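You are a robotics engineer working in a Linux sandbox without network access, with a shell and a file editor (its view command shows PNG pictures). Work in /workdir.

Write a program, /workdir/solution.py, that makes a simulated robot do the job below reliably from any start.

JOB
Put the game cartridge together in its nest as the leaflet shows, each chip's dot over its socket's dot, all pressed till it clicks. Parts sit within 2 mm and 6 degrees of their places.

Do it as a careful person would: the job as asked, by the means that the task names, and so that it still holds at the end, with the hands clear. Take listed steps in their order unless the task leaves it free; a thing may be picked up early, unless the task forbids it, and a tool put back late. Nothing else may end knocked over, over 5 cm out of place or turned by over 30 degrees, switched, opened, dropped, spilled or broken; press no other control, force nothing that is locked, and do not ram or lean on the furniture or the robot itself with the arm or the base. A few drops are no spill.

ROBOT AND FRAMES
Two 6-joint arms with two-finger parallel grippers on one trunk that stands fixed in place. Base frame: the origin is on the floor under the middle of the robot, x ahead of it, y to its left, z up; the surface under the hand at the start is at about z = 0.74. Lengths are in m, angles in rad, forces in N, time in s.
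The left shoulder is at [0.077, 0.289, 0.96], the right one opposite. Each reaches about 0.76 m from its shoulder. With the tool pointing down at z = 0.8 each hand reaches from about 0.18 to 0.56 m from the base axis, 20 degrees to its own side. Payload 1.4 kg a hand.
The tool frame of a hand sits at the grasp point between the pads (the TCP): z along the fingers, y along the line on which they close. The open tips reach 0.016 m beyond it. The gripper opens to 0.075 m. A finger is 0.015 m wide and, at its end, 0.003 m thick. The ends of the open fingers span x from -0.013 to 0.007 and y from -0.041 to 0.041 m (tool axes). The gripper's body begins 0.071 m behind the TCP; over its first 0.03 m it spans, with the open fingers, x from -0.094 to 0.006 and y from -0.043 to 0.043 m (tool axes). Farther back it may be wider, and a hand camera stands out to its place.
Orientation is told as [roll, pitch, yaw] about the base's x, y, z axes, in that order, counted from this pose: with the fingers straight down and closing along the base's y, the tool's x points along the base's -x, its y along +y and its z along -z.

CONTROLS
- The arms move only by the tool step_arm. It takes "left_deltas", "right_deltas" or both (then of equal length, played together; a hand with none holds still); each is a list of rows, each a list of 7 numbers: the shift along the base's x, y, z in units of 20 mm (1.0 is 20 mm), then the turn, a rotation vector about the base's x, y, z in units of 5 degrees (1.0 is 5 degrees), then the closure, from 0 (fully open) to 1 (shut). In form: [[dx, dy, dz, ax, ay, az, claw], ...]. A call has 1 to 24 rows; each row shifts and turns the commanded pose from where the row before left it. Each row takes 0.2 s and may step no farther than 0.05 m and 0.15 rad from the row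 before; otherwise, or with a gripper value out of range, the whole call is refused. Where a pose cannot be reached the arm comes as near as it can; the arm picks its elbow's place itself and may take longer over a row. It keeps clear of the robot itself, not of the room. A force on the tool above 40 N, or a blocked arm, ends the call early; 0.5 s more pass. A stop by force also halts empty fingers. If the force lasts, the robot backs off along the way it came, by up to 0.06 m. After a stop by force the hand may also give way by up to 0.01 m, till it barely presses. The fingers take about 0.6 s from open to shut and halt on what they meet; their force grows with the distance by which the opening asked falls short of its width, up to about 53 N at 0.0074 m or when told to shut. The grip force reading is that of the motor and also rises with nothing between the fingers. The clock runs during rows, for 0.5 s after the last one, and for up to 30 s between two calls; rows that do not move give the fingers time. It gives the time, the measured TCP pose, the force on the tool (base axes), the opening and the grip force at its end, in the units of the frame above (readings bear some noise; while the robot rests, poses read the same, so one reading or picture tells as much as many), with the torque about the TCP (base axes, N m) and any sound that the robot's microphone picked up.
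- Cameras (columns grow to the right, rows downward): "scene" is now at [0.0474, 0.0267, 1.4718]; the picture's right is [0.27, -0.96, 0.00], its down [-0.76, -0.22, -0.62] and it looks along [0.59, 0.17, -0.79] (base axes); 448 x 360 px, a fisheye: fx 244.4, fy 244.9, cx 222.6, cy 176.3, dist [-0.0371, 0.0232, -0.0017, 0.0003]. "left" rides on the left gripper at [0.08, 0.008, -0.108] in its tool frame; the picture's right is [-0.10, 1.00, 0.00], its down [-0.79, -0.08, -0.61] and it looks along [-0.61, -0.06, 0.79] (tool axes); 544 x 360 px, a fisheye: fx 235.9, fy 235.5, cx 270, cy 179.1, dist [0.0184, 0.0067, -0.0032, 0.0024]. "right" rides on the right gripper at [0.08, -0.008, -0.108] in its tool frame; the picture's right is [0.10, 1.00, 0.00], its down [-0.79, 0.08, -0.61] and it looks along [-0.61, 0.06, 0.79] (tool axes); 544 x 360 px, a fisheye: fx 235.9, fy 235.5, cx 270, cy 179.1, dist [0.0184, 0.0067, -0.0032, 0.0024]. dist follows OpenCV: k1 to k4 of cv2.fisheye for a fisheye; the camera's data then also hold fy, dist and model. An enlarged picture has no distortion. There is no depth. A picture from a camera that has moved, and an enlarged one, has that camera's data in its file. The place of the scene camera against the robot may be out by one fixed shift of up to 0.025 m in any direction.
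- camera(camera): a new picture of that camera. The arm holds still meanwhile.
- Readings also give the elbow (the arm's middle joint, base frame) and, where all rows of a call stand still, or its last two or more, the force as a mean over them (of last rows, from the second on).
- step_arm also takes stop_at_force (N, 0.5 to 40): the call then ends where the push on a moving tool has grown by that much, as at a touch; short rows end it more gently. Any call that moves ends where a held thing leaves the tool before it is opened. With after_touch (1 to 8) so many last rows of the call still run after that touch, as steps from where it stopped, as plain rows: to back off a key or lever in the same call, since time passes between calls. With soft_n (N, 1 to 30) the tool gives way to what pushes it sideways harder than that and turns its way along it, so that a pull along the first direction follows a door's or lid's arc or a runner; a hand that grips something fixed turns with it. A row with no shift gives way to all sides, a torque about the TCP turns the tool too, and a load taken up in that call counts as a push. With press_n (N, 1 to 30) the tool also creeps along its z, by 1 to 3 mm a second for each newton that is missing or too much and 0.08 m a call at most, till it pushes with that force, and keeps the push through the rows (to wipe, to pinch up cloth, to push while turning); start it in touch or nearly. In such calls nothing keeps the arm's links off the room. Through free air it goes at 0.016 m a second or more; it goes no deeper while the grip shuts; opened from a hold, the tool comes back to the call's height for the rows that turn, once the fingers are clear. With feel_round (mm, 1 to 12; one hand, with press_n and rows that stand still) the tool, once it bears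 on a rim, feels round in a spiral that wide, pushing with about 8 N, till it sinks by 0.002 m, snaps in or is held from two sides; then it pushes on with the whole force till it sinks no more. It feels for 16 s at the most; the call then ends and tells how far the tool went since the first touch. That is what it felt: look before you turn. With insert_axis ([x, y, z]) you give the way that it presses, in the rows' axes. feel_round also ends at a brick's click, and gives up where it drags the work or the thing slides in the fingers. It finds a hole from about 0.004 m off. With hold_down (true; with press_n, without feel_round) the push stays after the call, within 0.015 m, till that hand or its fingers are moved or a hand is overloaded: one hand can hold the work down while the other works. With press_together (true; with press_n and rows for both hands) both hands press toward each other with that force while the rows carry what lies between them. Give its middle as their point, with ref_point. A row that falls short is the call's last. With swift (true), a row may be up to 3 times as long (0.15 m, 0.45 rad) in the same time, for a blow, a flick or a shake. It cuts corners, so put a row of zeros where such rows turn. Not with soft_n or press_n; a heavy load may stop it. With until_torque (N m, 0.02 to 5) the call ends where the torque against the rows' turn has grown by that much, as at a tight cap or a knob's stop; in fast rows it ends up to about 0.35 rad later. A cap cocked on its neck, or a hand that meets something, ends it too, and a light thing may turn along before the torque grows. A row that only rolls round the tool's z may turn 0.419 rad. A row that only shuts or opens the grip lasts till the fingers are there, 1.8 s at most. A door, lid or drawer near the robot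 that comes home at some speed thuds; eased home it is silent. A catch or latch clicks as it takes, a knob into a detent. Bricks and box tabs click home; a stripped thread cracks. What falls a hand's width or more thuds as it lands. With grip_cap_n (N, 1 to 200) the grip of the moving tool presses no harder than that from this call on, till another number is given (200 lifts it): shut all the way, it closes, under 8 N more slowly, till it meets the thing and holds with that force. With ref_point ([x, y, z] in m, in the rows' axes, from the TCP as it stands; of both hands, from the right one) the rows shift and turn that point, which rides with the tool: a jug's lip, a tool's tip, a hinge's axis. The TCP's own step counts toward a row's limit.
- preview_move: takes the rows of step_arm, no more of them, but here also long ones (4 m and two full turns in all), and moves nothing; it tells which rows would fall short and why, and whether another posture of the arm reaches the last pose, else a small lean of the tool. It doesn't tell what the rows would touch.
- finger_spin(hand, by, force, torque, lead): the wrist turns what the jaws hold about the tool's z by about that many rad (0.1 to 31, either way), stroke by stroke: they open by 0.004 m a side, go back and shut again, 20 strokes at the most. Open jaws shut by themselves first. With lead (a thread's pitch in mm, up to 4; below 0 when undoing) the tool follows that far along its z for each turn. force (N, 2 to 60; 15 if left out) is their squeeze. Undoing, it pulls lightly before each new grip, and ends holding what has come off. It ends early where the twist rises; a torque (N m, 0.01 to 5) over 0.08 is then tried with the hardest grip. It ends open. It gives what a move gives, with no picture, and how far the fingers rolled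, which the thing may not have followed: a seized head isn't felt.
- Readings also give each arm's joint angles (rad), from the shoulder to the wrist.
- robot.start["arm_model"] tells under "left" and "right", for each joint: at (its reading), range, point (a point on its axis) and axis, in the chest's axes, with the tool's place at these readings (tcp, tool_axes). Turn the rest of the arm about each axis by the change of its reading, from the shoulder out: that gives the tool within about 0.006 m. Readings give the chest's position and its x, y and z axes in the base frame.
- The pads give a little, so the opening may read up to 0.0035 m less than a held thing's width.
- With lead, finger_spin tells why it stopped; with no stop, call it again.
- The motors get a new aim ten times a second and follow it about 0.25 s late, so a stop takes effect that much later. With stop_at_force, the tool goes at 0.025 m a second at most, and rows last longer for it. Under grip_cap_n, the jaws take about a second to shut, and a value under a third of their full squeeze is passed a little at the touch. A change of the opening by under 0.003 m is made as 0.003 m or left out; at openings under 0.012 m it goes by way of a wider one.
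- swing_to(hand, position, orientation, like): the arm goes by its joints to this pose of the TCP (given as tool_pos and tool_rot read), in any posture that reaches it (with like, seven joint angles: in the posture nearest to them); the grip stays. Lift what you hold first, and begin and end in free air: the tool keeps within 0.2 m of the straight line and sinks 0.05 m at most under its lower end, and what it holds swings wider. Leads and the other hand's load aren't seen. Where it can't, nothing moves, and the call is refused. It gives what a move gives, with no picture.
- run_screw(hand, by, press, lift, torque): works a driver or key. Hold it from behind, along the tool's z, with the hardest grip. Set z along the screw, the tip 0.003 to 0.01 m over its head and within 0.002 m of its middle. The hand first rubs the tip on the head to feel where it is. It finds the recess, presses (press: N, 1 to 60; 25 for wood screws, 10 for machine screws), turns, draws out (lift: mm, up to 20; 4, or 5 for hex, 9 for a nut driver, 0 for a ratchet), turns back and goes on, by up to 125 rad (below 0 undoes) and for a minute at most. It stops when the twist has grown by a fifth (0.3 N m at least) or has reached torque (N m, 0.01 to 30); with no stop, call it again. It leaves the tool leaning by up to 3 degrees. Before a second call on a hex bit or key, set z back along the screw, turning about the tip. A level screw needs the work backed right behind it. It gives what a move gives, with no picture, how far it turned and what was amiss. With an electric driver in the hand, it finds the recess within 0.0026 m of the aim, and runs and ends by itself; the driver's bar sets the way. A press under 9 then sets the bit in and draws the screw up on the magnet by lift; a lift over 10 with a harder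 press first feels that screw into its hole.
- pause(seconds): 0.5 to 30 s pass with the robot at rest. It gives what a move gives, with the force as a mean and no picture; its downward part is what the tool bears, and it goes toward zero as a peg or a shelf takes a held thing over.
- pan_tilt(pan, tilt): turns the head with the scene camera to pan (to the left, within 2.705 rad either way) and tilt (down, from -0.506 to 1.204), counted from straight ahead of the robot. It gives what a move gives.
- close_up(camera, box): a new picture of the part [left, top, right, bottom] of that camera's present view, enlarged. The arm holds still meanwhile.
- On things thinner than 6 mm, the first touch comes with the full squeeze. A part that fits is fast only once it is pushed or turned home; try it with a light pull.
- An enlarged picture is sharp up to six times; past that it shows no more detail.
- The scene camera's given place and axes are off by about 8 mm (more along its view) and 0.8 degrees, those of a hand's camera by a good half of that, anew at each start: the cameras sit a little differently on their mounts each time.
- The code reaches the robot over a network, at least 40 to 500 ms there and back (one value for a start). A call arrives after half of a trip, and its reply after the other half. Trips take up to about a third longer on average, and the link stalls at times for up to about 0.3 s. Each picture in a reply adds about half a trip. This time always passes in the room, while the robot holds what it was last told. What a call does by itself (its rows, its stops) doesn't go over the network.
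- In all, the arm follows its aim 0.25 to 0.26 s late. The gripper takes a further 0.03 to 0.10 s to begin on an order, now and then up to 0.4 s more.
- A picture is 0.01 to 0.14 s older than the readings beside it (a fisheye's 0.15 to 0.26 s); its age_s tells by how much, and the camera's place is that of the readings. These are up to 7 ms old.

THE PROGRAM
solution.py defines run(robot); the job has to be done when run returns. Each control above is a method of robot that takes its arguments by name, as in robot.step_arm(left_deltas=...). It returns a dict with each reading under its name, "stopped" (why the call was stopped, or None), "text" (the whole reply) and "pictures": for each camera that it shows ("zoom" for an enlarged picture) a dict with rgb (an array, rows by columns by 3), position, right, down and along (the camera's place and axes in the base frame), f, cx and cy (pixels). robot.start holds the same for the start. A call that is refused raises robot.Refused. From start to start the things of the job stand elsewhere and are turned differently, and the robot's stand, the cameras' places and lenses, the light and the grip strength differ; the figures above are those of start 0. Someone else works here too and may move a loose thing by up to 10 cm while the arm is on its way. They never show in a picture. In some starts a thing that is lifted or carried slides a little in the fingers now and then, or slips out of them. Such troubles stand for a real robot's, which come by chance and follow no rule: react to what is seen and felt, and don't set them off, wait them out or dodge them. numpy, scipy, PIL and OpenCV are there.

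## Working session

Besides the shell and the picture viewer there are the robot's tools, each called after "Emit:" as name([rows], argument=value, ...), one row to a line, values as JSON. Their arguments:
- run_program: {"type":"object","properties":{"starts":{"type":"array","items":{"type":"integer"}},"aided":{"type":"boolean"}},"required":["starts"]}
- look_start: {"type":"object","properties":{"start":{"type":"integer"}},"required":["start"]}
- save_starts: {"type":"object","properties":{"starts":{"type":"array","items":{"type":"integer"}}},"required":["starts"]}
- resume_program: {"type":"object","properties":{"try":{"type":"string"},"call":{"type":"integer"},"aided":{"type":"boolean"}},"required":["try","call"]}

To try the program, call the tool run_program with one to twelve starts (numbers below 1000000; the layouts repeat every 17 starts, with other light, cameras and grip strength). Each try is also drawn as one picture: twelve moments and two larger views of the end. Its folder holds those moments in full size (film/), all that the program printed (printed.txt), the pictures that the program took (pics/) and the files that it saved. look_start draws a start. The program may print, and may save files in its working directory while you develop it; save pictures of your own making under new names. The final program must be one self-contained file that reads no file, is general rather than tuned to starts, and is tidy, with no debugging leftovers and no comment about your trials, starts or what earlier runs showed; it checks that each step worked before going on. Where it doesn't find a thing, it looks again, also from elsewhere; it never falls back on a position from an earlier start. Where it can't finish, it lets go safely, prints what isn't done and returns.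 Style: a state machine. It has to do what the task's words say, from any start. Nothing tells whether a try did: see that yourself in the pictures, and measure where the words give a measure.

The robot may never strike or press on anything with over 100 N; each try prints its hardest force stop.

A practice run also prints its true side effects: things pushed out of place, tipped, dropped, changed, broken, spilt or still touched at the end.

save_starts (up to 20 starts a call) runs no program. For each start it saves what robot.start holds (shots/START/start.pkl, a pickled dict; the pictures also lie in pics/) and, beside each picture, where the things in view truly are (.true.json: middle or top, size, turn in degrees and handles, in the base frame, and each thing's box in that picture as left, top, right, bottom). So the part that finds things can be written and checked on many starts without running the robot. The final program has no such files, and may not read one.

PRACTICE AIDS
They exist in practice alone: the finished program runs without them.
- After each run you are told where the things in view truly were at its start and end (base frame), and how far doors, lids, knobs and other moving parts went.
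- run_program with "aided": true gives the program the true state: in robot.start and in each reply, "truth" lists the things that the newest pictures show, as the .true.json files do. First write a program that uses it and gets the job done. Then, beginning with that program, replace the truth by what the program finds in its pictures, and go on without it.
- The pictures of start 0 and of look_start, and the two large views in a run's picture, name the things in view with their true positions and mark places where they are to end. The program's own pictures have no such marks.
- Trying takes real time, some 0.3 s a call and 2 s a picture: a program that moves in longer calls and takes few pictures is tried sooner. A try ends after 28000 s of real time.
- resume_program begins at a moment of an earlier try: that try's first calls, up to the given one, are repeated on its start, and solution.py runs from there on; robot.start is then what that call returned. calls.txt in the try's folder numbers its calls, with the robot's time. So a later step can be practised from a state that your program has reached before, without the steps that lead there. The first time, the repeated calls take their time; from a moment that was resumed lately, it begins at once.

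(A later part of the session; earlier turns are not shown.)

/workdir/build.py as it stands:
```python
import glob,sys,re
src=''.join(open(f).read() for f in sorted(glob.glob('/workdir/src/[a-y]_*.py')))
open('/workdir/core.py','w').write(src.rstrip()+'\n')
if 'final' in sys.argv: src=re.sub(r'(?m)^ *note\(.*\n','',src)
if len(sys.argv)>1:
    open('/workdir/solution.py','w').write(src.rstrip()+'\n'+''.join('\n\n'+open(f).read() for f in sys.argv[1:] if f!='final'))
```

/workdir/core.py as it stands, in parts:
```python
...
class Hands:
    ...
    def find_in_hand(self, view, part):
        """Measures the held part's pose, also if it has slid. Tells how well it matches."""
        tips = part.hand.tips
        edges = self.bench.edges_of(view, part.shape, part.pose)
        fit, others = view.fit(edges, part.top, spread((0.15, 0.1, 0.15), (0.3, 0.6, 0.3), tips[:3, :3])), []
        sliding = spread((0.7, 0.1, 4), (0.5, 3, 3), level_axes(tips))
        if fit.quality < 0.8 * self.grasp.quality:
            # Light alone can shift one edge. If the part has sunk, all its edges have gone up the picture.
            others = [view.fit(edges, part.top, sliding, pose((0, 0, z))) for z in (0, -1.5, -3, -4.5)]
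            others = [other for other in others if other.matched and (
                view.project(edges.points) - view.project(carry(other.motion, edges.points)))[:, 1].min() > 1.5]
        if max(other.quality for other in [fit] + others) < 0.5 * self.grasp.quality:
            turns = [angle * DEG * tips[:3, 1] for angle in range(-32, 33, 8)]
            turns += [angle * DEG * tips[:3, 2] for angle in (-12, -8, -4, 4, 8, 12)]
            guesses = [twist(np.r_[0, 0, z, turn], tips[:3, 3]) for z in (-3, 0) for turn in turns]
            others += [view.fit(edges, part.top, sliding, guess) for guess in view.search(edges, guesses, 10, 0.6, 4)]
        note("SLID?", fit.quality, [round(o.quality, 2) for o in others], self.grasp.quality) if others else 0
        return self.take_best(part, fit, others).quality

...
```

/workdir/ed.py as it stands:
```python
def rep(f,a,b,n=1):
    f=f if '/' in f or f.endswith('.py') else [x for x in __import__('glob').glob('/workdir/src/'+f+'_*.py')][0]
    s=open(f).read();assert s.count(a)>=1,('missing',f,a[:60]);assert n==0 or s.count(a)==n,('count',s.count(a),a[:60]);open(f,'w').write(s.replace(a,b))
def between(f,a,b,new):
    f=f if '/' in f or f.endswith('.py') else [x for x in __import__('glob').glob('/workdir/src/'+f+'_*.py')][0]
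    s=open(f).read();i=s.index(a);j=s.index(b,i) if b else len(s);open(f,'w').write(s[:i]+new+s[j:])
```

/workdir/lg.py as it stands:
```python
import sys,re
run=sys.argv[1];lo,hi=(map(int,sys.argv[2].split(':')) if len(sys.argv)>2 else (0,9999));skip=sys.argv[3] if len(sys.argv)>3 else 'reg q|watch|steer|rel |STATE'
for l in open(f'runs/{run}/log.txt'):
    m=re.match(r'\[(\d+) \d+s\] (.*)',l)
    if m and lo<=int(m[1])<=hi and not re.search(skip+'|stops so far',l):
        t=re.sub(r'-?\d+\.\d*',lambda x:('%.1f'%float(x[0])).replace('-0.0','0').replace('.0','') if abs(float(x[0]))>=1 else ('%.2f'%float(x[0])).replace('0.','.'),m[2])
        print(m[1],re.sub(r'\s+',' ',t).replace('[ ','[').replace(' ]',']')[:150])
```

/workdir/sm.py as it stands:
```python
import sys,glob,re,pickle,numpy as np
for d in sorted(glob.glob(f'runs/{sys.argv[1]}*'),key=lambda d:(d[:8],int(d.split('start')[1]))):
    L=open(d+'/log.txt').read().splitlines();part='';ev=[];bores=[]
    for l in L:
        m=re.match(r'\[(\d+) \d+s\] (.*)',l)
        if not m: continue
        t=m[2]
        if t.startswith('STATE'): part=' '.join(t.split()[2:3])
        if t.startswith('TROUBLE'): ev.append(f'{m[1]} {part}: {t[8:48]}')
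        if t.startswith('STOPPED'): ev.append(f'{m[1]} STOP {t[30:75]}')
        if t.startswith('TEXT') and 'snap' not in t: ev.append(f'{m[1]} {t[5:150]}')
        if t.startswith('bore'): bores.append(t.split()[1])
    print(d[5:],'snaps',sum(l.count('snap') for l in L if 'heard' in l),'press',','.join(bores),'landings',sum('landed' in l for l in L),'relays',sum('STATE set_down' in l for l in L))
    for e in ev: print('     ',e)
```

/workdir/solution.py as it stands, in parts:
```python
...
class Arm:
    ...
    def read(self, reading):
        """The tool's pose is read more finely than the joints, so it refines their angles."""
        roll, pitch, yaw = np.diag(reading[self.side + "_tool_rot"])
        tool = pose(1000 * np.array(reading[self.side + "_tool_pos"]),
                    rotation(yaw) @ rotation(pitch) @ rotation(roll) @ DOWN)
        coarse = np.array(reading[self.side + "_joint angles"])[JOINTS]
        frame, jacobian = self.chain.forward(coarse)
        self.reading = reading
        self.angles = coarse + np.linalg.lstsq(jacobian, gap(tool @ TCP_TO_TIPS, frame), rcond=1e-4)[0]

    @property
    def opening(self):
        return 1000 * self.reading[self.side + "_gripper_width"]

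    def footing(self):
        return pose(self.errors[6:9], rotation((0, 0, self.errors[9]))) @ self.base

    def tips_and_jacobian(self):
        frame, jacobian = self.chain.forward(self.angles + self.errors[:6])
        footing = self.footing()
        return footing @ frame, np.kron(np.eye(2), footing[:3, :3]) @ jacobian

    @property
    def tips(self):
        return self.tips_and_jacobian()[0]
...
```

```bash
cd /workdir && python3 - <<'E'
from ed import *
rep('g','''< 0.5 * self.grasp.quality:''','''< (0.42 if part.is_plain else 0.8) * self.grasp.quality:''')
rep('e','''    @property
    def is_round(self):''','''    @property
    def is_plain(self):
        """Without marks, a wrong pose can match its picture well."""
        return self.turns > 1

    @property
    def is_round(self):''')
E
python3 build.py dev.py; cp solution.py sol038.py; rm -rf src038; cp -r src src038; python3 -c "import ast;ast.parse(open('solution.py').read())"; timeout 500 python3 t3.py 0:3 2>&1 | tail -12
```

```text
0 (360, 10)  | bo l51:90>-90p-0/10 | ga r40:-0>-0p-0/10 | sa r16:-90>90p-5/10 | lo l20:-0>-90p-0/10 | co r20:-0>-0p-0/7 | ti r18:90>90p-0/10 | fr l58:46>-90p-0/10 4
1 (360, 110)  | bo l51:90>-90p-0/10 | ga l40:-0>-0p-0/10 e0.90>1.69 | sa l16:-90>90p-10/10 | lo l20:-0>-90p-0/10 | co l20:30>-0p-0/7 e0.93>1.59 | ti r18:90>90p10/10 | fr l58:-32>-90p-0/10 4
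2 (460, 10)  | bo l51:90>-90p5/10 e1.36>0.86 | ga r40:-0>-0p15/10 e1.26>0.90 | sa r16:-90>90p10/10 e1.56>0.90 | lo l20:-0>-90p20/10 | co r20:-0>90p10/10 e1.49>0.93 | ti r18:90>90p-0/10 e1.80>0.90 | fr l58:26>-90p5/10 e2.12>0.86 4
```

Emit:
run_program(starts=[41,42,43,44,45,46,47,48,49,50,55,56])

```text
start 41: the program ran to its end; ended at 547 s after 372 calls; force stops 0; side effects: none; picture: runs/038_start41/film.png
truly, at the start (base frame, m): cartridge board middle [0.395, 0.2, 0.763], turned 90.0 degrees; game chip middle [0.41, -0.065, 0.762], turned -90.0 degrees; save chip middle [0.34, -0.065, 0.762], turned 90.0 degrees; lock chip middle [0.27, -0.065, 0.762], turned 0.0 degrees; coin cell middle [0.375, -0.13, 0.759], turned -90.0 degrees; tin shield middle [0.305, -0.13, 0.759], turned -90.0 degrees; cartridge front shell middle [0.251, 0.067, 0.754], turned -6.0 degrees; cartridge back shell middle [0.36, 0.06, 0.76], turned -90.0 degrees; teal job tray middle [0.325, 0.06, 0.767], turned -90.0 degrees; leaflet middle [0.58, 0.06, 0.873], turned -90.0 degrees
truly, at the end (base frame, m): cartridge board middle [0.36, 0.06, 0.763], turned -90.0 degrees; game chip middle [0.373, 0.068, 0.766], turned -90.0 degrees; save chip middle [0.346, 0.073, 0.766], turned -90.0 degrees; lock chip middle [0.347, 0.049, 0.766], turned -90.0 degrees; coin cell middle [0.373, 0.032, 0.764], turned -37.0 degrees; tin shield middle [0.346, 0.03, 0.764], turned -92.0 degrees; cartridge front shell middle [0.36, 0.06, 0.768], turned -90.0 degrees; white parts box inner wall middle [0.272, -0.65, 0.741], turned to 0.0 degrees (shut 90.0, open 0.0); white parts box wall top middle [0.272, -0.675, 0.741], turned to -0.0 degrees (shut 90.0, open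 0.0); white parts box front wall middle [0.272, -0.701, 0.741], turned to -0.0 degrees (shut 90.0, open 0.0); white parts box left front ear middle [0.381, -0.698, 0.741], turned to -0.0 degrees (shut 90.0, open 0.0); white parts box right front ear middle [0.163, -0.698, 0.741], turned to -0.0 degrees (shut 90.0, open 0.0); teal job tray middle [0.325, 0.06, 0.767], turned -90.0 degrees; cartridge back shell middle [0.36, 0.06, 0.76], turned -90.0 degrees
truly, parts that move: white parts box inner wall turns from 90 (shut) to 0 (open) degrees: 0 at the start, 0 to 0 on the way, 0 at the end; white parts box wall top turns from 90 (shut) to 0 (open) degrees: -0 at the start, -0 to -0 on the way, -0 at the end; white parts box front wall turns from 90 (shut) to 0 (open) degrees: -0 at the start, -0 to -0 on the way, -0 at the end; white parts box right front ear turns from 90 (shut) to 0 (open) degrees: -0 at the start, -0 to -0 on the way, -0 at the end; white parts box left front ear turns from 90 (shut) to 0 (open) degrees: -0 at the start, -0 to -0 on the way, -0 at the end
The cartridge is together.

start 42: the program ran to its end; ended at 587 s after 537 calls; force stops 0; side effects: none; picture: runs/038_start42/film.png
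truly, at the start (base frame, m): cartridge board middle [0.495, 0.25, 0.763], turned 90.0 degrees; game chip middle [0.51, -0.015, 0.762], turned -90.0 degrees; save chip middle [0.44, -0.015, 0.762], turned 90.0 degrees; lock chip middle [0.37, -0.015, 0.762], turned 0.0 degrees; coin cell middle [0.475, -0.08, 0.759], turned -90.0 degrees; tin shield middle [0.405, -0.08, 0.759], turned -90.0 degrees; cartridge front shell middle [0.394, 0.279, 0.754], turned -153.0 degrees; teal job tray middle [0.425, 0.11, 0.767], turned -90.0 degrees; cartridge back shell middle [0.46, 0.11, 0.76], turned -90.0 degrees; white parts box inner wall middle [0.372, -0.6, 0.741], turned to 0.0 degrees (shut 90.0, open 0.0); white parts box wall top middle [0.372, -0.625, 0.741], turned to -0.0 degrees (shut 90.0, open 0.0); white parts box right front ear middle [0.263, -0.648, 0.741], turned to -0.0 degrees (shut 90.0, open 0.0); white parts box front wall middle [0.372, -0.651, 0.741], turned to -0.0 degrees (shut 90.0, open 0.0); white parts box left front ear middle [0.481, -0.648, 0.741], turned to -0.0 degrees (shut 90.0, open 0.0); leaflet middle [0.68, 0.11, 0.873], turned -90.0 degrees; white parts box right side middle [0.263, -0.75, 0.741], turned to 0.0 degrees (shut 90.0, open 0.0)
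truly, at the end (base frame, m): cartridge board middle [0.459, 0.111, 0.763], turned -90.0 degrees; game chip middle [0.473, 0.119, 0.766], turned -90.0 degrees; save chip middle [0.446, 0.124, 0.766], turned -90.0 degrees; lock chip middle [0.446, 0.099, 0.766], turned -92.0 degrees; coin cell middle [0.472, 0.083, 0.764], turned -73.0 degrees; tin shield middle [0.445, 0.08, 0.764], turned -90.0 degrees; cartridge front shell middle [0.459, 0.111, 0.768], turned -90.0 degrees; white parts box inner wall middle [0.372, -0.6, 0.741], turned to 0.0 degrees (shut 90.0, open 0.0); white parts box wall top middle [0.372, -0.625, 0.741], turned to -0.0 degrees (shut 90.0, open 0.0); white parts box right front ear middle [0.263, -0.648, 0.741], turned to -0.0 degrees (shut 90.0, open 0.0); white parts box front wall middle [0.372, -0.651, 0.741], turned to -0.0 degrees (shut 90.0, open 0.0); white parts box left front ear middle [0.481, -0.648, 0.741], turned to -0.0 degrees (shut 90.0, open 0.0); teal job tray middle [0.425, 0.11, 0.767], turned -90.0 degrees; cartridge back shell middle [0.459, 0.111, 0.76], turned -90.0 degrees; white parts box right side middle [0.263, -0.75, 0.741], turned to 0.0 degrees (shut 90.0, open 0.0); white parts box middle [0.372, -0.75, 0.741], turned -180.0 degrees
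truly, parts that move: white parts box inner wall turns from 90 (shut) to 0 (open) degrees: 0 at the start, 0 to 0 on the way, 0 at the end; white parts box wall top turns from 90 (shut) to 0 (open) degrees: -0 at the start, -0 to -0 on the way, -0 at the end; white parts box right front ear turns from 90 (shut) to 0 (open) degrees: -0 at the start, -0 to -0 on the way, -0 at the end; white parts box front wall turns from 90 (shut) to 0 (open) degrees: -0 at the start, -0 to -0 on the way, -0 at the end; white parts box left front ear turns from 90 (shut) to 0 (open) degrees: -0 at the start, -0 to -0 on the way, -0 at the end; white parts box right side turns from 90 (shut) to 0 (open) degrees: 0 at the start, 0 to 0 on the way, 0 at the end
The cartridge is together.

start 43: the program ran to its end; ended at 559 s after 469 calls; force stops 0; side effects: none; picture: runs/038_start43/film.png
truly, at the start (base frame, m): cartridge board middle [0.495, 0.2, 0.763], turned 90.0 degrees; game chip middle [0.51, -0.065, 0.762], turned -90.0 degrees; save chip middle [0.44, -0.065, 0.762], turned 90.0 degrees; lock chip middle [0.37, -0.065, 0.762], turned 0.0 degrees; coin cell middle [0.475, -0.13, 0.759], turned -90.0 degrees; tin shield middle [0.405, -0.13, 0.759], turned -90.0 degrees; cartridge front shell middle [0.309, 0.164, 0.754], turned 148.0 degrees; teal job tray middle [0.425, 0.06, 0.767], turned -90.0 degrees; cartridge back shell middle [0.46, 0.06, 0.76], turned -90.0 degrees; leaflet middle [0.68, 0.06, 0.873], turned -90.0 degrees
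truly, at the end (base frame, m): cartridge board middle [0.46, 0.06, 0.763], turned -90.0 degrees; game chip middle [0.474, 0.068, 0.766], turned -89.0 degrees; save chip middle [0.447, 0.073, 0.766], turned -90.0 degrees; lock chip middle [0.447, 0.048, 0.766], turned -91.0 degrees; coin cell middle [0.473, 0.032, 0.764], turned -59.0 degrees; tin shield middle [0.446, 0.029, 0.764], turned -89.0 degrees; cartridge front shell middle [0.46, 0.06, 0.768], turned -90.0 degrees; white parts box inner wall middle [0.372, -0.65, 0.741], turned to 0.0 degrees (shut 90.0, open 0.0); white parts box wall top middle [0.372, -0.675, 0.741], turned to -0.0 degrees (shut 90.0, open 0.0); white parts box right front ear middle [0.263, -0.699, 0.741], turned to -0.0 degrees (shut 90.0, open 0.0); white parts box front wall middle [0.372, -0.701, 0.741], turned to -0.0 degrees (shut 90.0, open 0.0); white parts box left front ear middle [0.481, -0.699, 0.741], turned to -0.0 degrees (shut 90.0, open 0.0); teal job tray middle [0.425, 0.06, 0.767], turned -90.0 degrees; cartridge back shell middle [0.46, 0.06, 0.76], turned -90.0 degrees
truly, parts that move: white parts box inner wall turns from 90 (shut) to 0 (open) degrees: 0 at the start, 0 to 0 on the way, 0 at the end; white parts box wall top turns from 90 (shut) to 0 (open) degrees: -0 at the start, -0 to -0 on the way, -0 at the end; white parts box right front ear turns from 90 (shut) to 0 (open) degrees: -0 at the start, -0 to -0 on the way, -0 at the end; white parts box front wall turns from 90 (shut) to 0 (open) degrees: -0 at the start, -0 to -0 on the way, -0 at the end; white parts box left front ear turns from 90 (shut) to 0 (open) degrees: -0 at the start, -0 to -0 on the way, -0 at the end; white parts box right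 side turns from 90 (shut) to 0 (open) degrees: 0 at the start, 0 to 0 on the way, 0 at the end
The cartridge is together.

start 44: the program ran to its end; ended at 408 s after 352 calls; force stops 0; side effects: none; picture: runs/038_start44/film.png
truly, at the start (base frame, m): cartridge board middle [0.445, 0.25, 0.763], turned 90.0 degrees; game chip middle [0.46, -0.015, 0.762], turned -90.0 degrees; save chip middle [0.39, -0.015, 0.762], turned 90.0 degrees; lock chip middle [0.32, -0.015, 0.762], turned 0.0 degrees; coin cell middle [0.425, -0.08, 0.759], turned -90.0 degrees; tin shield middle [0.355, -0.08, 0.759], turned -90.0 degrees; cartridge front shell middle [0.309, 0.304, 0.754], turned -36.0 degrees; teal job tray middle [0.375, 0.11, 0.767], turned -90.0 degrees; cartridge back shell middle [0.41, 0.11, 0.76], turned -90.0 degrees; white parts box inner wall middle [0.322, -0.6, 0.741], turned to 0.0 degrees (shut 90.0, open 0.0); white parts box wall top middle [0.322, -0.625, 0.741], turned to -0.0 degrees (shut 90.0, open 0.0); white parts box front wall middle [0.322, -0.651, 0.741], turned to -0.0 degrees (shut 90.0, open 0.0); white parts box right front ear middle [0.213, -0.648, 0.741], turned to -0.0 degrees (shut 90.0, open 0.0); white parts box left front ear middle [0.431, -0.648, 0.741], turned to -0.0 degrees (shut 90.0, open 0.0); leaflet middle [0.63, 0.11, 0.873], turned -90.0 degrees; white parts box middle [0.322, -0.75, 0.741], turned -180.0 degrees
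truly, at the end (base frame, m): cartridge board middle [0.41, 0.111, 0.763], turned -90.0 degrees; game chip middle [0.423, 0.119, 0.766], turned -90.0 degrees; save chip middle [0.396, 0.124, 0.766], turned -90.0 degrees; lock chip middle [0.397, 0.099, 0.766], turned -89.0 degrees; coin cell middle [0.423, 0.083, 0.764], turned 114.0 degrees; tin shield middle [0.396, 0.08, 0.764], turned -92.0 degrees; cartridge front shell middle [0.409, 0.111, 0.768], turned -90.0 degrees; white parts box inner wall middle [0.322, -0.6, 0.741], turned to 0.0 degrees (shut 90.0, open 0.0); white parts box wall top middle [0.322, -0.625, 0.741], turned to -0.0 degrees (shut 90.0, open 0.0); white parts box front wall middle [0.322, -0.651, 0.741], turned to -0.0 degrees (shut 90.0, open 0.0); white parts box right front ear middle [0.213, -0.648, 0.741], turned to -0.0 degrees (shut 90.0, open 0.0); white parts box left front ear middle [0.431, -0.648, 0.741], turned to -0.0 degrees (shut 90.0, open 0.0); teal job tray middle [0.375, 0.11, 0.767], turned -90.0 degrees; cartridge back shell middle [0.409, 0.111, 0.76], turned -90.0 degrees; white parts box middle [0.322, -0.75, 0.741], turned -180.0 degrees; white parts box right side middle [0.213, -0.75, 0.741], turned to 0.0 degrees (shut 90.0, open 0.0)
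truly, parts that move: white parts box inner wall turns from 90 (shut) to 0 (open) degrees: 0 at the start, 0 to 0 on the way, 0 at the end; white parts box wall top turns from 90 (shut) to 0 (open) degrees: -0 at the start, -0 to -0 on the way, -0 at the end; white parts box front wall turns from 90 (shut) to 0 (open) degrees: -0 at the start, -0 to -0 on the way, -0 at the end; white parts box right front ear turns from 90 (shut) to 0 (open) degrees: -0 at the start, -0 to -0 on the way, -0 at the end; white parts box left front ear turns from 90 (shut) to 0 (open) degrees: -0 at the start, -0 to -0 on the way, -0 at the end; white parts box right side turns from 90 (shut) to 0 (open) degrees: 0 at the start, 0 to 0 on the way, 0 at the end
The cartridge is together.

start 45: the program ran to its end; ended at 734 s after 735 calls; force stops 0; side effects: none; picture: runs/038_start45/film.png
truly, at the start (base frame, m): cartridge board middle [0.495, 0.15, 0.763], turned 90.0 degrees; game chip middle [0.51, -0.115, 0.762], turned -90.0 degrees; save chip middle [0.44, -0.115, 0.762], turned 90.0 degrees; lock chip middle [0.37, -0.115, 0.762], turned 0.0 degrees; coin cell middle [0.475, -0.18, 0.759], turned -90.0 degrees; tin shield middle [0.405, -0.18, 0.759], turned -90.0 degrees; cartridge front shell middle [0.387, 0.0, 0.754], turned -90.0 degrees; teal job tray middle [0.425, 0.01, 0.767], turned -90.0 degrees; cartridge back shell middle [0.46, 0.01, 0.76], turned -90.0 degrees; leaflet middle [0.68, 0.01, 0.873], turned -90.0 degrees
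truly, at the end (base frame, m): cartridge board middle [0.46, 0.01, 0.763], turned -90.0 degrees; save chip middle [0.446, 0.023, 0.766], turned -91.0 degrees; lock chip middle [0.447, -0.001, 0.766], turned -89.0 degrees; coin cell middle [0.473, -0.018, 0.764], turned -25.0 degrees; tin shield middle [0.446, -0.02, 0.764], turned 90.0 degrees; cartridge front shell middle [0.46, 0.01, 0.768], turned -90.0 degrees; white parts box inner wall middle [0.372, -0.7, 0.741], turned to 0.0 degrees (shut 90.0, open 0.0); white parts box wall top middle [0.372, -0.725, 0.741], turned to -0.0 degrees (shut 90.0, open 0.0); white parts box right front ear middle [0.263, -0.749, 0.741], turned to -0.0 degrees (shut 90.0, open 0.0); white parts box front wall middle [0.372, -0.751, 0.741], turned to -0.0 degrees (shut 90.0, open 0.0); teal job tray middle [0.425, 0.01, 0.767], turned -90.0 degrees
truly, parts that move: white parts box inner wall turns from 90 (shut) to 0 (open) degrees: 0 at the start, 0 to 0 on the way, 0 at the end; white parts box wall top turns from 90 (shut) to 0 (open) degrees: -0 at the start, -0 to -0 on the way, -0 at the end; white parts box right front ear turns from 90 (shut) to 0 (open) degrees: -0 at the start, -0 to -0 on the way, -0 at the end; white parts box front wall turns from 90 (shut) to 0 (open) degrees: -0 at the start, -0 to -0 on the way, -0 at the end
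The cartridge is together.

start 46: the program ran to its end; ended at 694 s after 446 calls; force stops 0; side effects: none; picture: runs/038_start46/film.png
truly, at the start (base frame, m): cartridge board middle [0.395, 0.1, 0.763], turned 90.0 degrees; game chip middle [0.41, -0.165, 0.762], turned -90.0 degrees; save chip middle [0.34, -0.165, 0.762], turned 90.0 degrees; lock chip middle [0.27, -0.165, 0.762], turned 0.0 degrees; coin cell middle [0.375, -0.23, 0.759], turned -90.0 degrees; tin shield middle [0.305, -0.23, 0.759], turned -90.0 degrees; cartridge front shell middle [0.233, 0.071, 0.754], turned -148.0 degrees; cartridge back shell middle [0.36, -0.04, 0.76], turned -90.0 degrees; teal job tray middle [0.325, -0.04, 0.767], turned -90.0 degrees; leaflet middle [0.58, -0.04, 0.873], turned -90.0 degrees
truly, at the end (base frame, m): cartridge board middle [0.317, -0.048, 0.762], turned -179.0 degrees; game chip middle [0.325, -0.062, 0.767], turned -178.0 degrees; save chip middle [0.329, -0.035, 0.768], turned -179.0 degrees; lock chip middle [0.305, -0.036, 0.762], turned -177.0 degrees; coin cell middle [0.29, -0.062, 0.757], turned -104.0 degrees; tin shield middle [0.286, -0.037, 0.759], turned 120.0 degrees; cartridge front shell middle [0.233, 0.071, 0.754], turned -147.0 degrees; white parts box inner wall middle [0.272, -0.75, 0.741], turned to 0.0 degrees (shut 90.0, open 0.0); cartridge back shell middle [0.36, -0.04, 0.76], turned -90.0 degrees; teal job tray middle [0.325, -0.04, 0.767], turned -90.0 degrees; white parts box wall top middle [0.272, -0.775, 0.741], turned to -0.0 degrees (shut 90.0, open 0.0); white parts box front wall middle [0.272, -0.801, 0.741], turned to -0.0 degrees (shut 90.0, open 0.0)
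truly, parts that move: white parts box inner wall turns from 90 (shut) to 0 (open) degrees: 0 at the start, 0 to 0 on the way, 0 at the end; white parts box wall top turns from 90 (shut) to 0 (open) degrees: -0 at the start, -0 to -0 on the way, -0 at the end; white parts box front wall turns from 90 (shut) to 0 (open) degrees: -0 at the start, -0 to -0 on the way, -0 at the end
Giving up on the tin shield: the hand's camera shows nothing known.
Not in place: tin shield, front shell.

start 47: the program ran to its end; ended at 792 s after 593 calls; force stops 0; side effects: none; picture: runs/038_start47/film.png
truly, at the start (base frame, m): cartridge board middle [0.545, 0.05, 0.763], turned 90.0 degrees; game chip middle [0.56, -0.215, 0.762], turned -90.0 degrees; save chip middle [0.49, -0.215, 0.762], turned 90.0 degrees; lock chip middle [0.42, -0.215, 0.762], turned 0.0 degrees; coin cell middle [0.525, -0.28, 0.759], turned -90.0 degrees; tin shield middle [0.455, -0.28, 0.759], turned -90.0 degrees; cartridge front shell middle [0.454, 0.128, 0.754], turned -90.0 degrees; white parts box inner wall middle [0.422, -0.8, 0.741], turned to 0.0 degrees (shut 90.0, open 0.0); white parts box right front ear middle [0.313, -0.849, 0.741], turned to -0.0 degrees (shut 90.0, open 0.0); white parts box wall top middle [0.422, -0.825, 0.741], turned to -0.0 degrees (shut 90.0, open 0.0)
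truly, at the end (base frame, m): cartridge board middle [0.508, -0.09, 0.769], turned -93.0 degrees; game chip middle [0.522, -0.082, 0.771], turned -93.0 degrees; save chip middle [0.495, -0.076, 0.771], turned -93.0 degrees; lock chip middle [0.495, -0.094, 0.778], turned 80.0 degrees; coin cell middle [0.519, -0.118, 0.774], turned 146.0 degrees; tin shield middle [0.492, -0.119, 0.775], turned 88.0 degrees; cartridge front shell middle [0.355, -0.017, 0.754], turned -121.0 degrees; cartridge back shell middle [0.507, -0.09, 0.766], turned -93.0 degrees; teal job tray middle [0.475, -0.088, 0.767], turned -90.0 degrees
truly, parts that move: white parts box inner wall turns from 90 (shut) to 0 (open) degrees: 0 at the start, 0 to 0 on the way, 0 at the end; white parts box right front ear turns from 90 (shut) to 0 (open) degrees: -0 at the start, -0 to -0 on the way, -0 at the end; white parts box wall top turns from 90 (shut) to 0 (open) degrees: -0 at the start, -0 to -0 on the way, -0 at the end
Giving up on the front shell: the hand's camera shows nothing known.
Not in place: front shell.

start 48: the program ran to its end; ended at 874 s after 668 calls; force stops 0; side effects: none; picture: runs/038_start48/film.png
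truly, at the start (base frame, m): cartridge board middle [0.545, 0.2, 0.763], turned 90.0 degrees; game chip middle [0.56, -0.065, 0.762], turned -90.0 degrees; save chip middle [0.49, -0.065, 0.762], turned 90.0 degrees; lock chip middle [0.42, -0.065, 0.762], turned 0.0 degrees; coin cell middle [0.525, -0.13, 0.759], turned -90.0 degrees; tin shield middle [0.455, -0.13, 0.759], turned -90.0 degrees; cartridge front shell middle [0.352, -0.05, 0.754], turned -73.0 degrees; teal job tray middle [0.475, 0.06, 0.767], turned -90.0 degrees; cartridge back shell middle [0.51, 0.06, 0.76], turned -90.0 degrees; leaflet middle [0.73, 0.06, 0.873], turned -90.0 degrees
truly, at the end (base frame, m): cartridge board middle [0.51, 0.06, 0.763], turned -90.0 degrees; game chip middle [0.523, 0.068, 0.766], turned -89.0 degrees; save chip middle [0.496, 0.073, 0.766], turned -90.0 degrees; lock chip middle [0.497, 0.049, 0.766], turned -92.0 degrees; coin cell middle [0.523, 0.032, 0.764], turned 34.0 degrees; tin shield middle [0.496, 0.03, 0.764], turned -90.0 degrees; cartridge front shell middle [0.51, 0.06, 0.768], turned -90.0 degrees; white parts box inner wall middle [0.422, -0.65, 0.741], turned to 0.0 degrees (shut 90.0, open 0.0); white parts box right front ear middle [0.313, -0.698, 0.741], turned to -0.0 degrees (shut 90.0, open 0.0); white parts box wall top middle [0.422, -0.675, 0.741], turned to -0.0 degrees (shut 90.0, open 0.0); white parts box front wall middle [0.422, -0.701, 0.741], turned to -0.0 degrees (shut 90.0, open 0.0); teal job tray middle [0.475, 0.06, 0.767], turned -90.0 degrees
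truly, parts that move: white parts box inner wall turns from 90 (shut) to 0 (open) degrees: 0 at the start, 0 to 0 on the way, 0 at the end; white parts box right front ear turns from 90 (shut) to 0 (open) degrees: -0 at the start, -0 to -0 on the way, -0 at the end; white parts box wall top turns from 90 (shut) to 0 (open) degrees: -0 at the start, -0 to -0 on the way, -0 at the end; white parts box front wall turns from 90 (shut) to 0 (open) degrees: -0 at the start, -0 to -0 on the way, -0 at the end; white parts box left front ear turns from 90 (shut) to 0 (open) degrees: -0 at the start, -0 to -0 on the way, -0 at the end
The cartridge is together.

start 49: the program ran to its end; ended at 544 s after 483 calls; force stops 0; side effects: none; picture: runs/038_start49/film.png
truly, at the start (base frame, m): cartridge board middle [0.445, 0.2, 0.763], turned 90.0 degrees; game chip middle [0.46, -0.065, 0.762], turned -90.0 degrees; save chip middle [0.39, -0.065, 0.762], turned 90.0 degrees; lock chip middle [0.32, -0.065, 0.762], turned 0.0 degrees; coin cell middle [0.425, -0.13, 0.759], turned -90.0 degrees; tin shield middle [0.355, -0.13, 0.759], turned -90.0 degrees; cartridge front shell middle [0.415, 0.293, 0.753], turned 175.0 degrees; teal job tray middle [0.375, 0.06, 0.767], turned -90.0 degrees; cartridge back shell middle [0.41, 0.06, 0.76], turned -90.0 degrees; white parts box inner wall middle [0.322, -0.65, 0.741], turned to 0.0 degrees (shut 90.0, open 0.0); white parts box wall top middle [0.322, -0.675, 0.741], turned to -0.0 degrees (shut 90.0, open 0.0); leaflet middle [0.63, 0.06, 0.873], turned -90.0 degrees; white parts box front wall middle [0.322, -0.701, 0.741], turned to -0.0 degrees (shut 90.0, open 0.0); white parts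 box right front ear middle [0.213, -0.698, 0.741], turned to -0.0 degrees (shut 90.0, open 0.0); white parts box left front ear middle [0.431, -0.698, 0.741], turned to -0.0 degrees (shut 90.0, open 0.0)
truly, at the end (base frame, m): cartridge board middle [0.411, 0.06, 0.763], turned -90.0 degrees; game chip middle [0.424, 0.068, 0.766], turned -90.0 degrees; save chip middle [0.397, 0.073, 0.766], turned -90.0 degrees; lock chip middle [0.398, 0.048, 0.766], turned -90.0 degrees; coin cell middle [0.424, 0.032, 0.764], turned -109.0 degrees; tin shield middle [0.397, 0.029, 0.764], turned -89.0 degrees; cartridge front shell middle [0.41, 0.06, 0.768], turned -90.0 degrees; white parts box inner wall middle [0.322, -0.65, 0.741], turned to 0.0 degrees (shut 90.0, open 0.0); white parts box wall top middle [0.322, -0.675, 0.741], turned to -0.0 degrees (shut 90.0, open 0.0); white parts box right front ear middle [0.213, -0.698, 0.741], turned to -0.0 degrees (shut 90.0, open 0.0); white parts box front wall middle [0.322, -0.701, 0.741], turned to -0.0 degrees (shut 90.0, open 0.0); white parts box left front ear middle [0.431, -0.698, 0.741], turned to -0.0 degrees (shut 90.0, open 0.0); teal job tray middle [0.375, 0.06, 0.767], turned -90.0 degrees; cartridge back shell middle [0.41, 0.06, 0.76], turned -90.0 degrees
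truly, parts that move: white parts box inner wall turns from 90 (shut) to 0 (open) degrees: 0 at the start, 0 to 0 on the way, 0 at the end; white parts box wall top turns from 90 (shut) to 0 (open) degrees: -0 at the start, -0 to -0 on the way, -0 at the end; white parts box front wall turns from 90 (shut) to 0 (open) degrees: -0 at the start, -0 to -0 on the way, -0 at the end; white parts box right front ear turns from 90 (shut) to 0 (open) degrees: -0 at the start, -0 to -0 on the way, -0 at the end; white parts box left front ear turns from 90 (shut) to 0 (open) degrees: -0 at the start, -0 to -0 on the way, -0 at the end
The cartridge is together.

start 50: the program ran to its end; ended at 556 s after 459 calls; force stops 0; side effects: none; picture: runs/038_start50/film.png
truly, at the start (base frame, m): cartridge board middle [0.495, 0.15, 0.763], turned 90.0 degrees; game chip middle [0.51, -0.115, 0.762], turned -90.0 degrees; save chip middle [0.44, -0.115, 0.762], turned 90.0 degrees; lock chip middle [0.37, -0.115, 0.762], turned 0.0 degrees; coin cell middle [0.475, -0.18, 0.759], turned -90.0 degrees; tin shield middle [0.405, -0.18, 0.759], turned -90.0 degrees; cartridge front shell middle [0.327, -0.014, 0.754], turned -81.0 degrees; teal job tray middle [0.425, 0.01, 0.767], turned -90.0 degrees; cartridge back shell middle [0.46, 0.01, 0.76], turned -90.0 degrees; leaflet middle [0.68, 0.01, 0.873], turned -90.0 degrees
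truly, at the end (base frame, m): cartridge board middle [0.459, 0.01, 0.763], turned -90.0 degrees; game chip middle [0.473, 0.018, 0.766], turned -89.0 degrees; save chip middle [0.446, 0.023, 0.766], turned -90.0 degrees; lock chip middle [0.447, -0.001, 0.766], turned -91.0 degrees; coin cell middle [0.473, -0.018, 0.764], turned -14.0 degrees; tin shield middle [0.446, -0.02, 0.764], turned -90.0 degrees; cartridge front shell middle [0.46, 0.01, 0.768], turned -90.0 degrees; white parts box inner wall middle [0.372, -0.7, 0.741], turned to 0.0 degrees (shut 90.0, open 0.0); white parts box wall top middle [0.372, -0.725, 0.741], turned to -0.0 degrees (shut 90.0, open 0.0); white parts box right front ear middle [0.263, -0.749, 0.741], turned to -0.0 degrees (shut 90.0, open 0.0); white parts box front wall middle [0.372, -0.751, 0.741], turned to -0.0 degrees (shut 90.0, open 0.0)
truly, parts that move: white parts box inner wall turns from 90 (shut) to 0 (open) degrees: 0 at the start, 0 to 0 on the way, 0 at the end; white parts box wall top turns from 90 (shut) to 0 (open) degrees: -0 at the start, -0 to -0 on the way, -0 at the end; white parts box front wall turns from 90 (shut) to 0 (open) degrees: -0 at the start, -0 to -0 on the way, -0 at the end; white parts box right front ear turns from 90 (shut) to 0 (open) degrees: -0 at the start, -0 to -0 on the way, -0 at the end
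The cartridge is together.

start 55: the program ran to its end; ended at 445 s after 420 calls; force stops 0; side effects: none; picture: runs/038_start55/film.png
truly, at the start (base frame, m): cartridge board middle [0.545, 0.05, 0.763], turned 90.0 degrees; game chip middle [0.56, -0.215, 0.762], turned -90.0 degrees; lock chip middle [0.42, -0.215, 0.762], turned 0.0 degrees; coin cell middle [0.525, -0.28, 0.759], turned -90.0 degrees; tin shield middle [0.455, -0.28, 0.759], turned -90.0 degrees; cartridge front shell middle [0.381, 0.026, 0.754], turned 138.0 degrees; teal job tray middle [0.475, -0.09, 0.767], turned -90.0 degrees; cartridge back shell middle [0.51, -0.09, 0.76], turned -90.0 degrees; white parts box inner wall middle [0.422, -0.8, 0.741], turned to 0.0 degrees (shut 90.0, open 0.0); white parts box right front ear middle [0.313, -0.849, 0.741], turned to -0.0 degrees (shut 90.0, open 0.0); white parts box wall top middle [0.422, -0.825, 0.741], turned to -0.0 degrees (shut 90.0, open 0.0)
truly, at the end (base frame, m): cartridge board middle [0.51, -0.09, 0.763], turned -90.0 degrees; lock chip middle [0.497, -0.102, 0.766], turned -91.0 degrees; coin cell middle [0.523, -0.118, 0.764], turned -17.0 degrees; tin shield middle [0.496, -0.121, 0.764], turned -90.0 degrees; cartridge front shell middle [0.51, -0.09, 0.768], turned -90.0 degrees; teal job tray middle [0.475, -0.09, 0.767], turned -90.0 degrees; cartridge back shell middle [0.51, -0.09, 0.76], turned -90.0 degrees
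truly, parts that move: white parts box inner wall turns from 90 (shut) to 0 (open) degrees: 0 at the start, 0 to 0 on the way, 0 at the end; white parts box right front ear turns from 90 (shut) to 0 (open) degrees: -0 at the start, -0 to -0 on the way, -0 at the end; white parts box wall top turns from 90 (shut) to 0 (open) degrees: -0 at the start, -0 to -0 on the way, -0 at the end
The cartridge is together.

start 56: the program ran to its end; ended at 738 s after 474 calls; force stops 0; side effects: none; picture: runs/038_start56/film.png
truly, at the start (base frame, m): cartridge board middle [0.545, 0.15, 0.763], turned 90.0 degrees; game chip middle [0.56, -0.115, 0.762], turned -90.0 degrees; save chip middle [0.49, -0.115, 0.762], turned 90.0 degrees; lock chip middle [0.42, -0.115, 0.762], turned 0.0 degrees; coin cell middle [0.525, -0.18, 0.759], turned -90.0 degrees; tin shield middle [0.455, -0.18, 0.759], turned -90.0 degrees; cartridge front shell middle [0.413, 0.221, 0.754], turned -176.0 degrees; white parts box inner wall middle [0.422, -0.7, 0.741], turned to 0.0 degrees (shut 90.0, open 0.0); white parts box right front ear middle [0.313, -0.749, 0.741], turned to -0.0 degrees (shut 90.0, open 0.0); white parts box wall top middle [0.422, -0.725, 0.741], turned to -0.0 degrees (shut 90.0, open 0.0); white parts box front wall middle [0.422, -0.751, 0.741], turned to -0.0 degrees (shut 90.0, open 0.0); white parts box right side middle [0.313, -0.85, 0.741], turned to 0.0 degrees (shut 90.0, open 0.0); white parts box left front ear middle [0.531, -0.749, 0.741], turned to -0.0 degrees (shut 90.0, open 0.0)
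truly, at the end (base frame, m): cartridge board middle [0.511, 0.01, 0.763], turned -90.0 degrees; game chip middle [0.524, 0.018, 0.766], turned -90.0 degrees; save chip middle [0.497, 0.023, 0.766], turned -89.0 degrees; lock chip middle [0.498, -0.001, 0.766], turned -91.0 degrees; coin cell middle [0.524, -0.018, 0.764], turned 59.0 degrees; tin shield middle [0.497, -0.02, 0.764], turned -89.0 degrees; cartridge front shell middle [0.51, 0.01, 0.768], turned -90.0 degrees; white parts box inner wall middle [0.422, -0.7, 0.741], turned to 0.0 degrees (shut 90.0, open 0.0); white parts box right front ear middle [0.313, -0.749, 0.741], turned to -0.0 degrees (shut 90.0, open 0.0); white parts box wall top middle [0.422, -0.725, 0.741], turned to -0.0 degrees (shut 90.0, open 0.0); white parts box front wall middle [0.422, -0.751, 0.741], turned to -0.0 degrees (shut 90.0, open 0.0)
truly, parts that move: white parts box inner wall turns from 90 (shut) to 0 (open) degrees: 0 at the start, 0 to 0 on the way, 0 at the end; white parts box right front ear turns from 90 (shut) to 0 (open) degrees: -0 at the start, -0 to -0 on the way, -0 at the end; white parts box wall top turns from 90 (shut) to 0 (open) degrees: -0 at the start, -0 to -0 on the way, -0 at the end; white parts box front wall turns from 90 (shut) to 0 (open) degrees: -0 at the start, -0 to -0 on the way, -0 at the end; white parts box right side turns from 90 (shut) to 0 (open) degrees: 0 at the start, 0 to 0 on the way, 0 at the end; white parts box left front ear turns from 90 (shut) to 0 (open) degrees: -0 at the start, -0 to -0 on the way, -0 at the end
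The cartridge is together.
```

```bash
cd /workdir && python3 sm.py 038; grep -n "STATE\|TROUBLE\|STOPPED\|TEXT" runs/038_start46/log.txt | cut -c1-140 | sed -n '40,110p'
```

```text
038_start41 snaps 6 press 22,22,22,22,22,27 landings 6 relays 0
      114 save: the arm did not get there
      252 coin: it slid in the fingers
      269 coin: it is not in its seat
      343 front: it slid in the fingers
038_start42 snaps 7 press 22,22,22,22,22,32,32,32,32,22,27 landings 7 relays 0
      356 heard: pop
      474 STOP t hand): the held thing left the tool; the co
      474 front: the arm did not get there
038_start43 snaps 6 press 22,22,16,22,22,22 landings 8 relays 1
      30 board: the fingers did not take it well
      318 coin: it slid in the fingers
      333 coin: it is not in its seat
038_start44 snaps 6 press 22,22,22,22,22,27 landings 6 relays 0
038_start45 snaps 6 press 22,16,16,22,22,27 landings 14 relays 0
      132 game: it is not in its seat
      166 game: it is not in its seat
      170 game: it is not where it was expected
      245 game: it is not in its seat
      327 game: it is not in its seat
      330 game: it is not where it was expected
      679 front: it slid in the fingers
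038_start46 snaps 5 press 22,22,22,22,27,32,32 landings 6 relays 4
      323 tin: it does not go home
      345 tin: the hand's camera shows nothing known
      350 tin: the hand's camera shows nothing known
      355 tin: the hand's camera shows nothing known
      360 tin: the hand's camera shows nothing known
      370 heard: pop
      372 tin: something lies where it was to be put do
      383 tin: something lies where it was to be put do
      394 tin: something lies where it was to be put do
      415 tin: the hand's camera shows nothing known
      417 tin: the hand's camera shows nothing known
      425 tin: the hand's camera shows nothing known
      428 tin: the hand's camera shows nothing known
      435 tin: the hand's camera shows nothing known
      437 tin: the hand's camera shows nothing known
      444 tin: the hand's camera shows nothing known
038_start47 snaps 5 press 22,22,16,22,22 landings 5 relays 3
      35 board: the fingers did not take it well
      308 coin: the fingers did not take it well
      452 front: the hand's camera shows nothing known
      466 front: the hand's camera shows nothing known
      471 front: the hand's camera shows nothing known
      476 front: the hand's camera shows nothing known
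      494 front: the hand's camera shows nothing known
      496 front: the hand's camera shows nothing known
      498 front: it is not where it was expected
      500 front: it is not where it was expected
      546 heard: pop
      547 front: the hand's camera shows nothing known
      553 front: the hand's camera shows nothing known
      558 front: the hand's camera shows nothing known
      563 front: the hand's camera shows nothing known
      568 front: the hand's camera shows nothing known
      577 front: the hand's camera shows nothing known
      592 front: the hand's camera shows nothing known
038_start48 snaps 7 press 22,22,16,22,16,32,32,32,16,32,22 landings 11 relays 1
      143 game: it is not in its seat
      148 game: it is not where it was expected
      256 save: it is not where it was
      259 save: it is not where it was expected
      263 save: it is not where it was expected
      404 coin: the fingers did not take it well
      507 heard: pop
      523 STOP  hand): the arm was blocked (hand on somethin
      607 STOP  hand): the arm was blocked (hand on somethin
      637 front: it slid in the fingers
038_start49 snaps 6 press 16,22,22,16,22,22 landings 9 relays 1
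      402 front: the fingers do not get round it
      405 front: the hand's camera shows nothing known
038_start50 snaps 6 press 16,16,22,16,27,22,27 landings 7 relays 0
038_start55 snaps 6 press 22,22,16,16,27,22,27 landings 7 relays 1
      292 coin: it is not in its seat
038_start56 snaps 6 press 22,16,16,22,16,22 landings 8 relays 2
      405 front: it is nowhere on the tray
      407 front: it is nowhere on the tray
      409 front: it is nowhere on the tray
      411 front: it is nowhere on the tray
      413 front: it is nowhere on the tray
      415 front: it is nowhere on the tray
      417 front: it is nowhere on the tray
      419 front: it is nowhere on the tray
      421 front: it is nowhere on the tray
      423 front: it is nowhere on the tray
238:[209 266s] STATE next_part lock chip
239:[209 266s] STATE locate coin cell
244:[213 272s] STATE plan coin cell
246:[213 272s] STATE pick coin cell
259:[225 287s] STATE carry coin cell
262:[228 293s] STATE insert coin cell
278:[242 309s] STATE inspect coin cell
283:[243 309s] STATE press coin cell
289:[255 324s] TEXT heard: snap
291:[257 327s] STATE inspect coin cell
295:[258 327s] STATE next_part coin cell
296:[258 327s] STATE locate tin shield
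301:[262 332s] STATE plan tin shield
303:[262 332s] STATE pick tin shield
314:[272 345s] STATE carry tin shield
317:[275 349s] STATE insert tin shield
333:[291 369s] TEXT heard: snap
335:[292 371s] STATE inspect tin shield
340:[293 371s] STATE press tin shield
347:[308 392s] STATE inspect tin shield
352:[309 392s] STATE press tin shield
357:[322 411s] STATE inspect tin shield
362:[323 411s] TROUBLE it does not go home
363:[323 411s] STATE locate tin shield
385:[327 416s] STATE plan tin shield
387:[327 416s] STATE pick tin shield
400:[340 432s] STATE carry tin shield
403:[343 436s] STATE insert tin shield
406:[345 439s] TROUBLE the hand's camera shows nothing known
407:[345 439s] STATE plan tin shield
409:[345 439s] STATE carry tin shield
412:[348 444s] STATE insert tin shield
415:[350 446s] TROUBLE the hand's camera shows nothing known
416:[350 446s] STATE plan tin shield
418:[350 446s] STATE carry tin shield
421:[353 452s] STATE insert tin shield
424:[355 454s] TROUBLE the hand's camera shows nothing known
425:[355 454s] STATE plan tin shield
427:[355 454s] STATE carry tin shield
430:[358 459s] STATE insert tin shield
433:[360 462s] TROUBLE the hand's camera shows nothing known
434:[360 462s] STATE plan tin shield
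436:[360 462s] STATE carry tin shield
440:[364 483s] STATE set_down tin shield
444:[370 495s] TEXT heard: pop
447:[372 496s] TROUBLE something lies where it was to be put down
448:[372 496s] STATE plan tin shield
450:[372 496s] STATE carry tin shield
453:[375 514s] STATE set_down tin shield
459:[383 526s] TROUBLE something lies where it was to be put down
460:[383 526s] STATE plan tin shield
462:[383 526s] STATE carry tin shield
467:[386 546s] STATE set_down tin shield
473:[394 556s] TROUBLE something lies where it was to be put down
474:[394 556s] STATE plan tin shield
476:[394 556s] STATE carry tin shield
479:[397 575s] STATE set_down tin shield
486:[408 593s] STATE locate tin shield
491:[412 596s] STATE plan tin shield
493:[412 596s] STATE pick tin shield
495:[415 610s] TROUBLE the hand's camera shows nothing known
496:[415 610s] STATE locate tin shield
498:[417 614s] TROUBLE the hand's camera shows nothing known
499:[417 614s] STATE locate tin shield
504:[420 619s] STATE plan tin shield
506:[420 619s] STATE pick tin shield
508:[425 636s] TROUBLE the hand's camera shows nothing known
509:[425 636s] STATE locate tin shield
511:[428 641s] TROUBLE the hand's camera shows nothing known
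512:[428 641s] STATE locate tin shield
517:[431 646s] STATE plan tin shield
```

View /workdir/runs/038_start46/film.png

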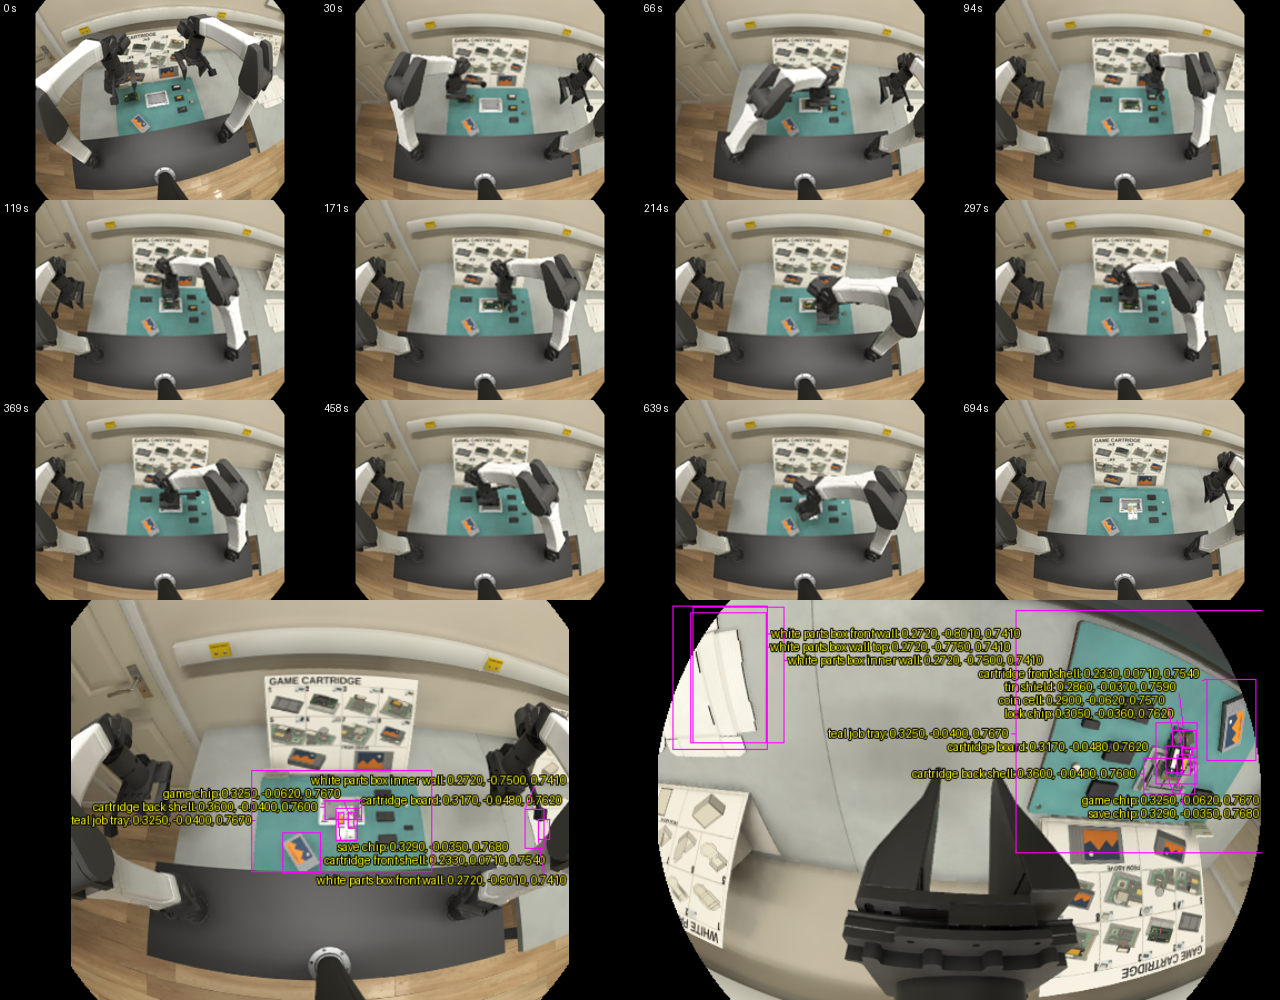

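```bash
cd /workdir && python3 lg.py 038_start46 272:324; echo; python3 lg.py 038_start47 395:470
```

```text
283 before [-.36 .30 .12 1.2 .37 .63]
287 bore 27 [.30, .20, 22.9]
289 landed [-.23 .51 -.67 .97 .44 .67] 1 14
291 TEXT heard: snap
291 let go 10.2
293 back 234 744 [.56 .39 -.20]
293 rest 1 [-.19 -.13 .08 .34 .31 -.17] False
293 through 35 .18
306 bore 32 [.10, .70, 25.3]
309 back 238 664 [.21 -.05 .07]
309 rest .98 [-.29 -.19 .49 .48 .23 -.53] False
309 through 29 .30
320 bore 32 [.00, .80, 27.6]
323 back 227 650 [.05 -.12 .16]
323 rest 1 [-.27 -.25 .76 .35 .24 -.64] False
323 through 25 .27
323 TROUBLE it does not go home

395 before [-.32 -.07 1.5 -.01 .28 1.2]
398 TEXT heard: snap
398 bore 22 [.30, .70, 20.7]
401 let go 10.1
403 back 234 674 [.59 .19 -.33]
403 rest .95 [.16 .05 -.35 .32 -.36 1.1] True
407 through 16 .05
407 through 16 .05
407 through 16 .05
407 through 16 .05
407 through 14 .06
407 through 16 .05
407 through 16 .05
407 through 16 .05
407 through 16 .05
407 through 16 .05
407 tilted .94 1 .34 [-55.6 218.2 1.8]
407 seek 12 .94 [-54.9 218.2 .05 .02 .03]
407 found [-54.9 218.2 .05 .02 .03]
407 route right 58 90 30 True [.59 .19 13.8] 89.7
437 closed 57.1 [-.93 -1.5 -.49 -.45 -.09 -.10] [.44 .33 .18 .12 -.10 -.06]
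438 grasp 1 [-.01 -1.4 -.54 -.47 -.15 -.19] [-.37 .48 .43 .14 -.10 .07]
452 TROUBLE the hand's camera shows nothing known
452 route right 57.1 89.5 29.6 True [.59 .19 13.8] 89.5
466 TROUBLE the hand's camera shows nothing known
466 route right 57.1 89.7 29.6 True [.59 .19 13.8] 89.5
```

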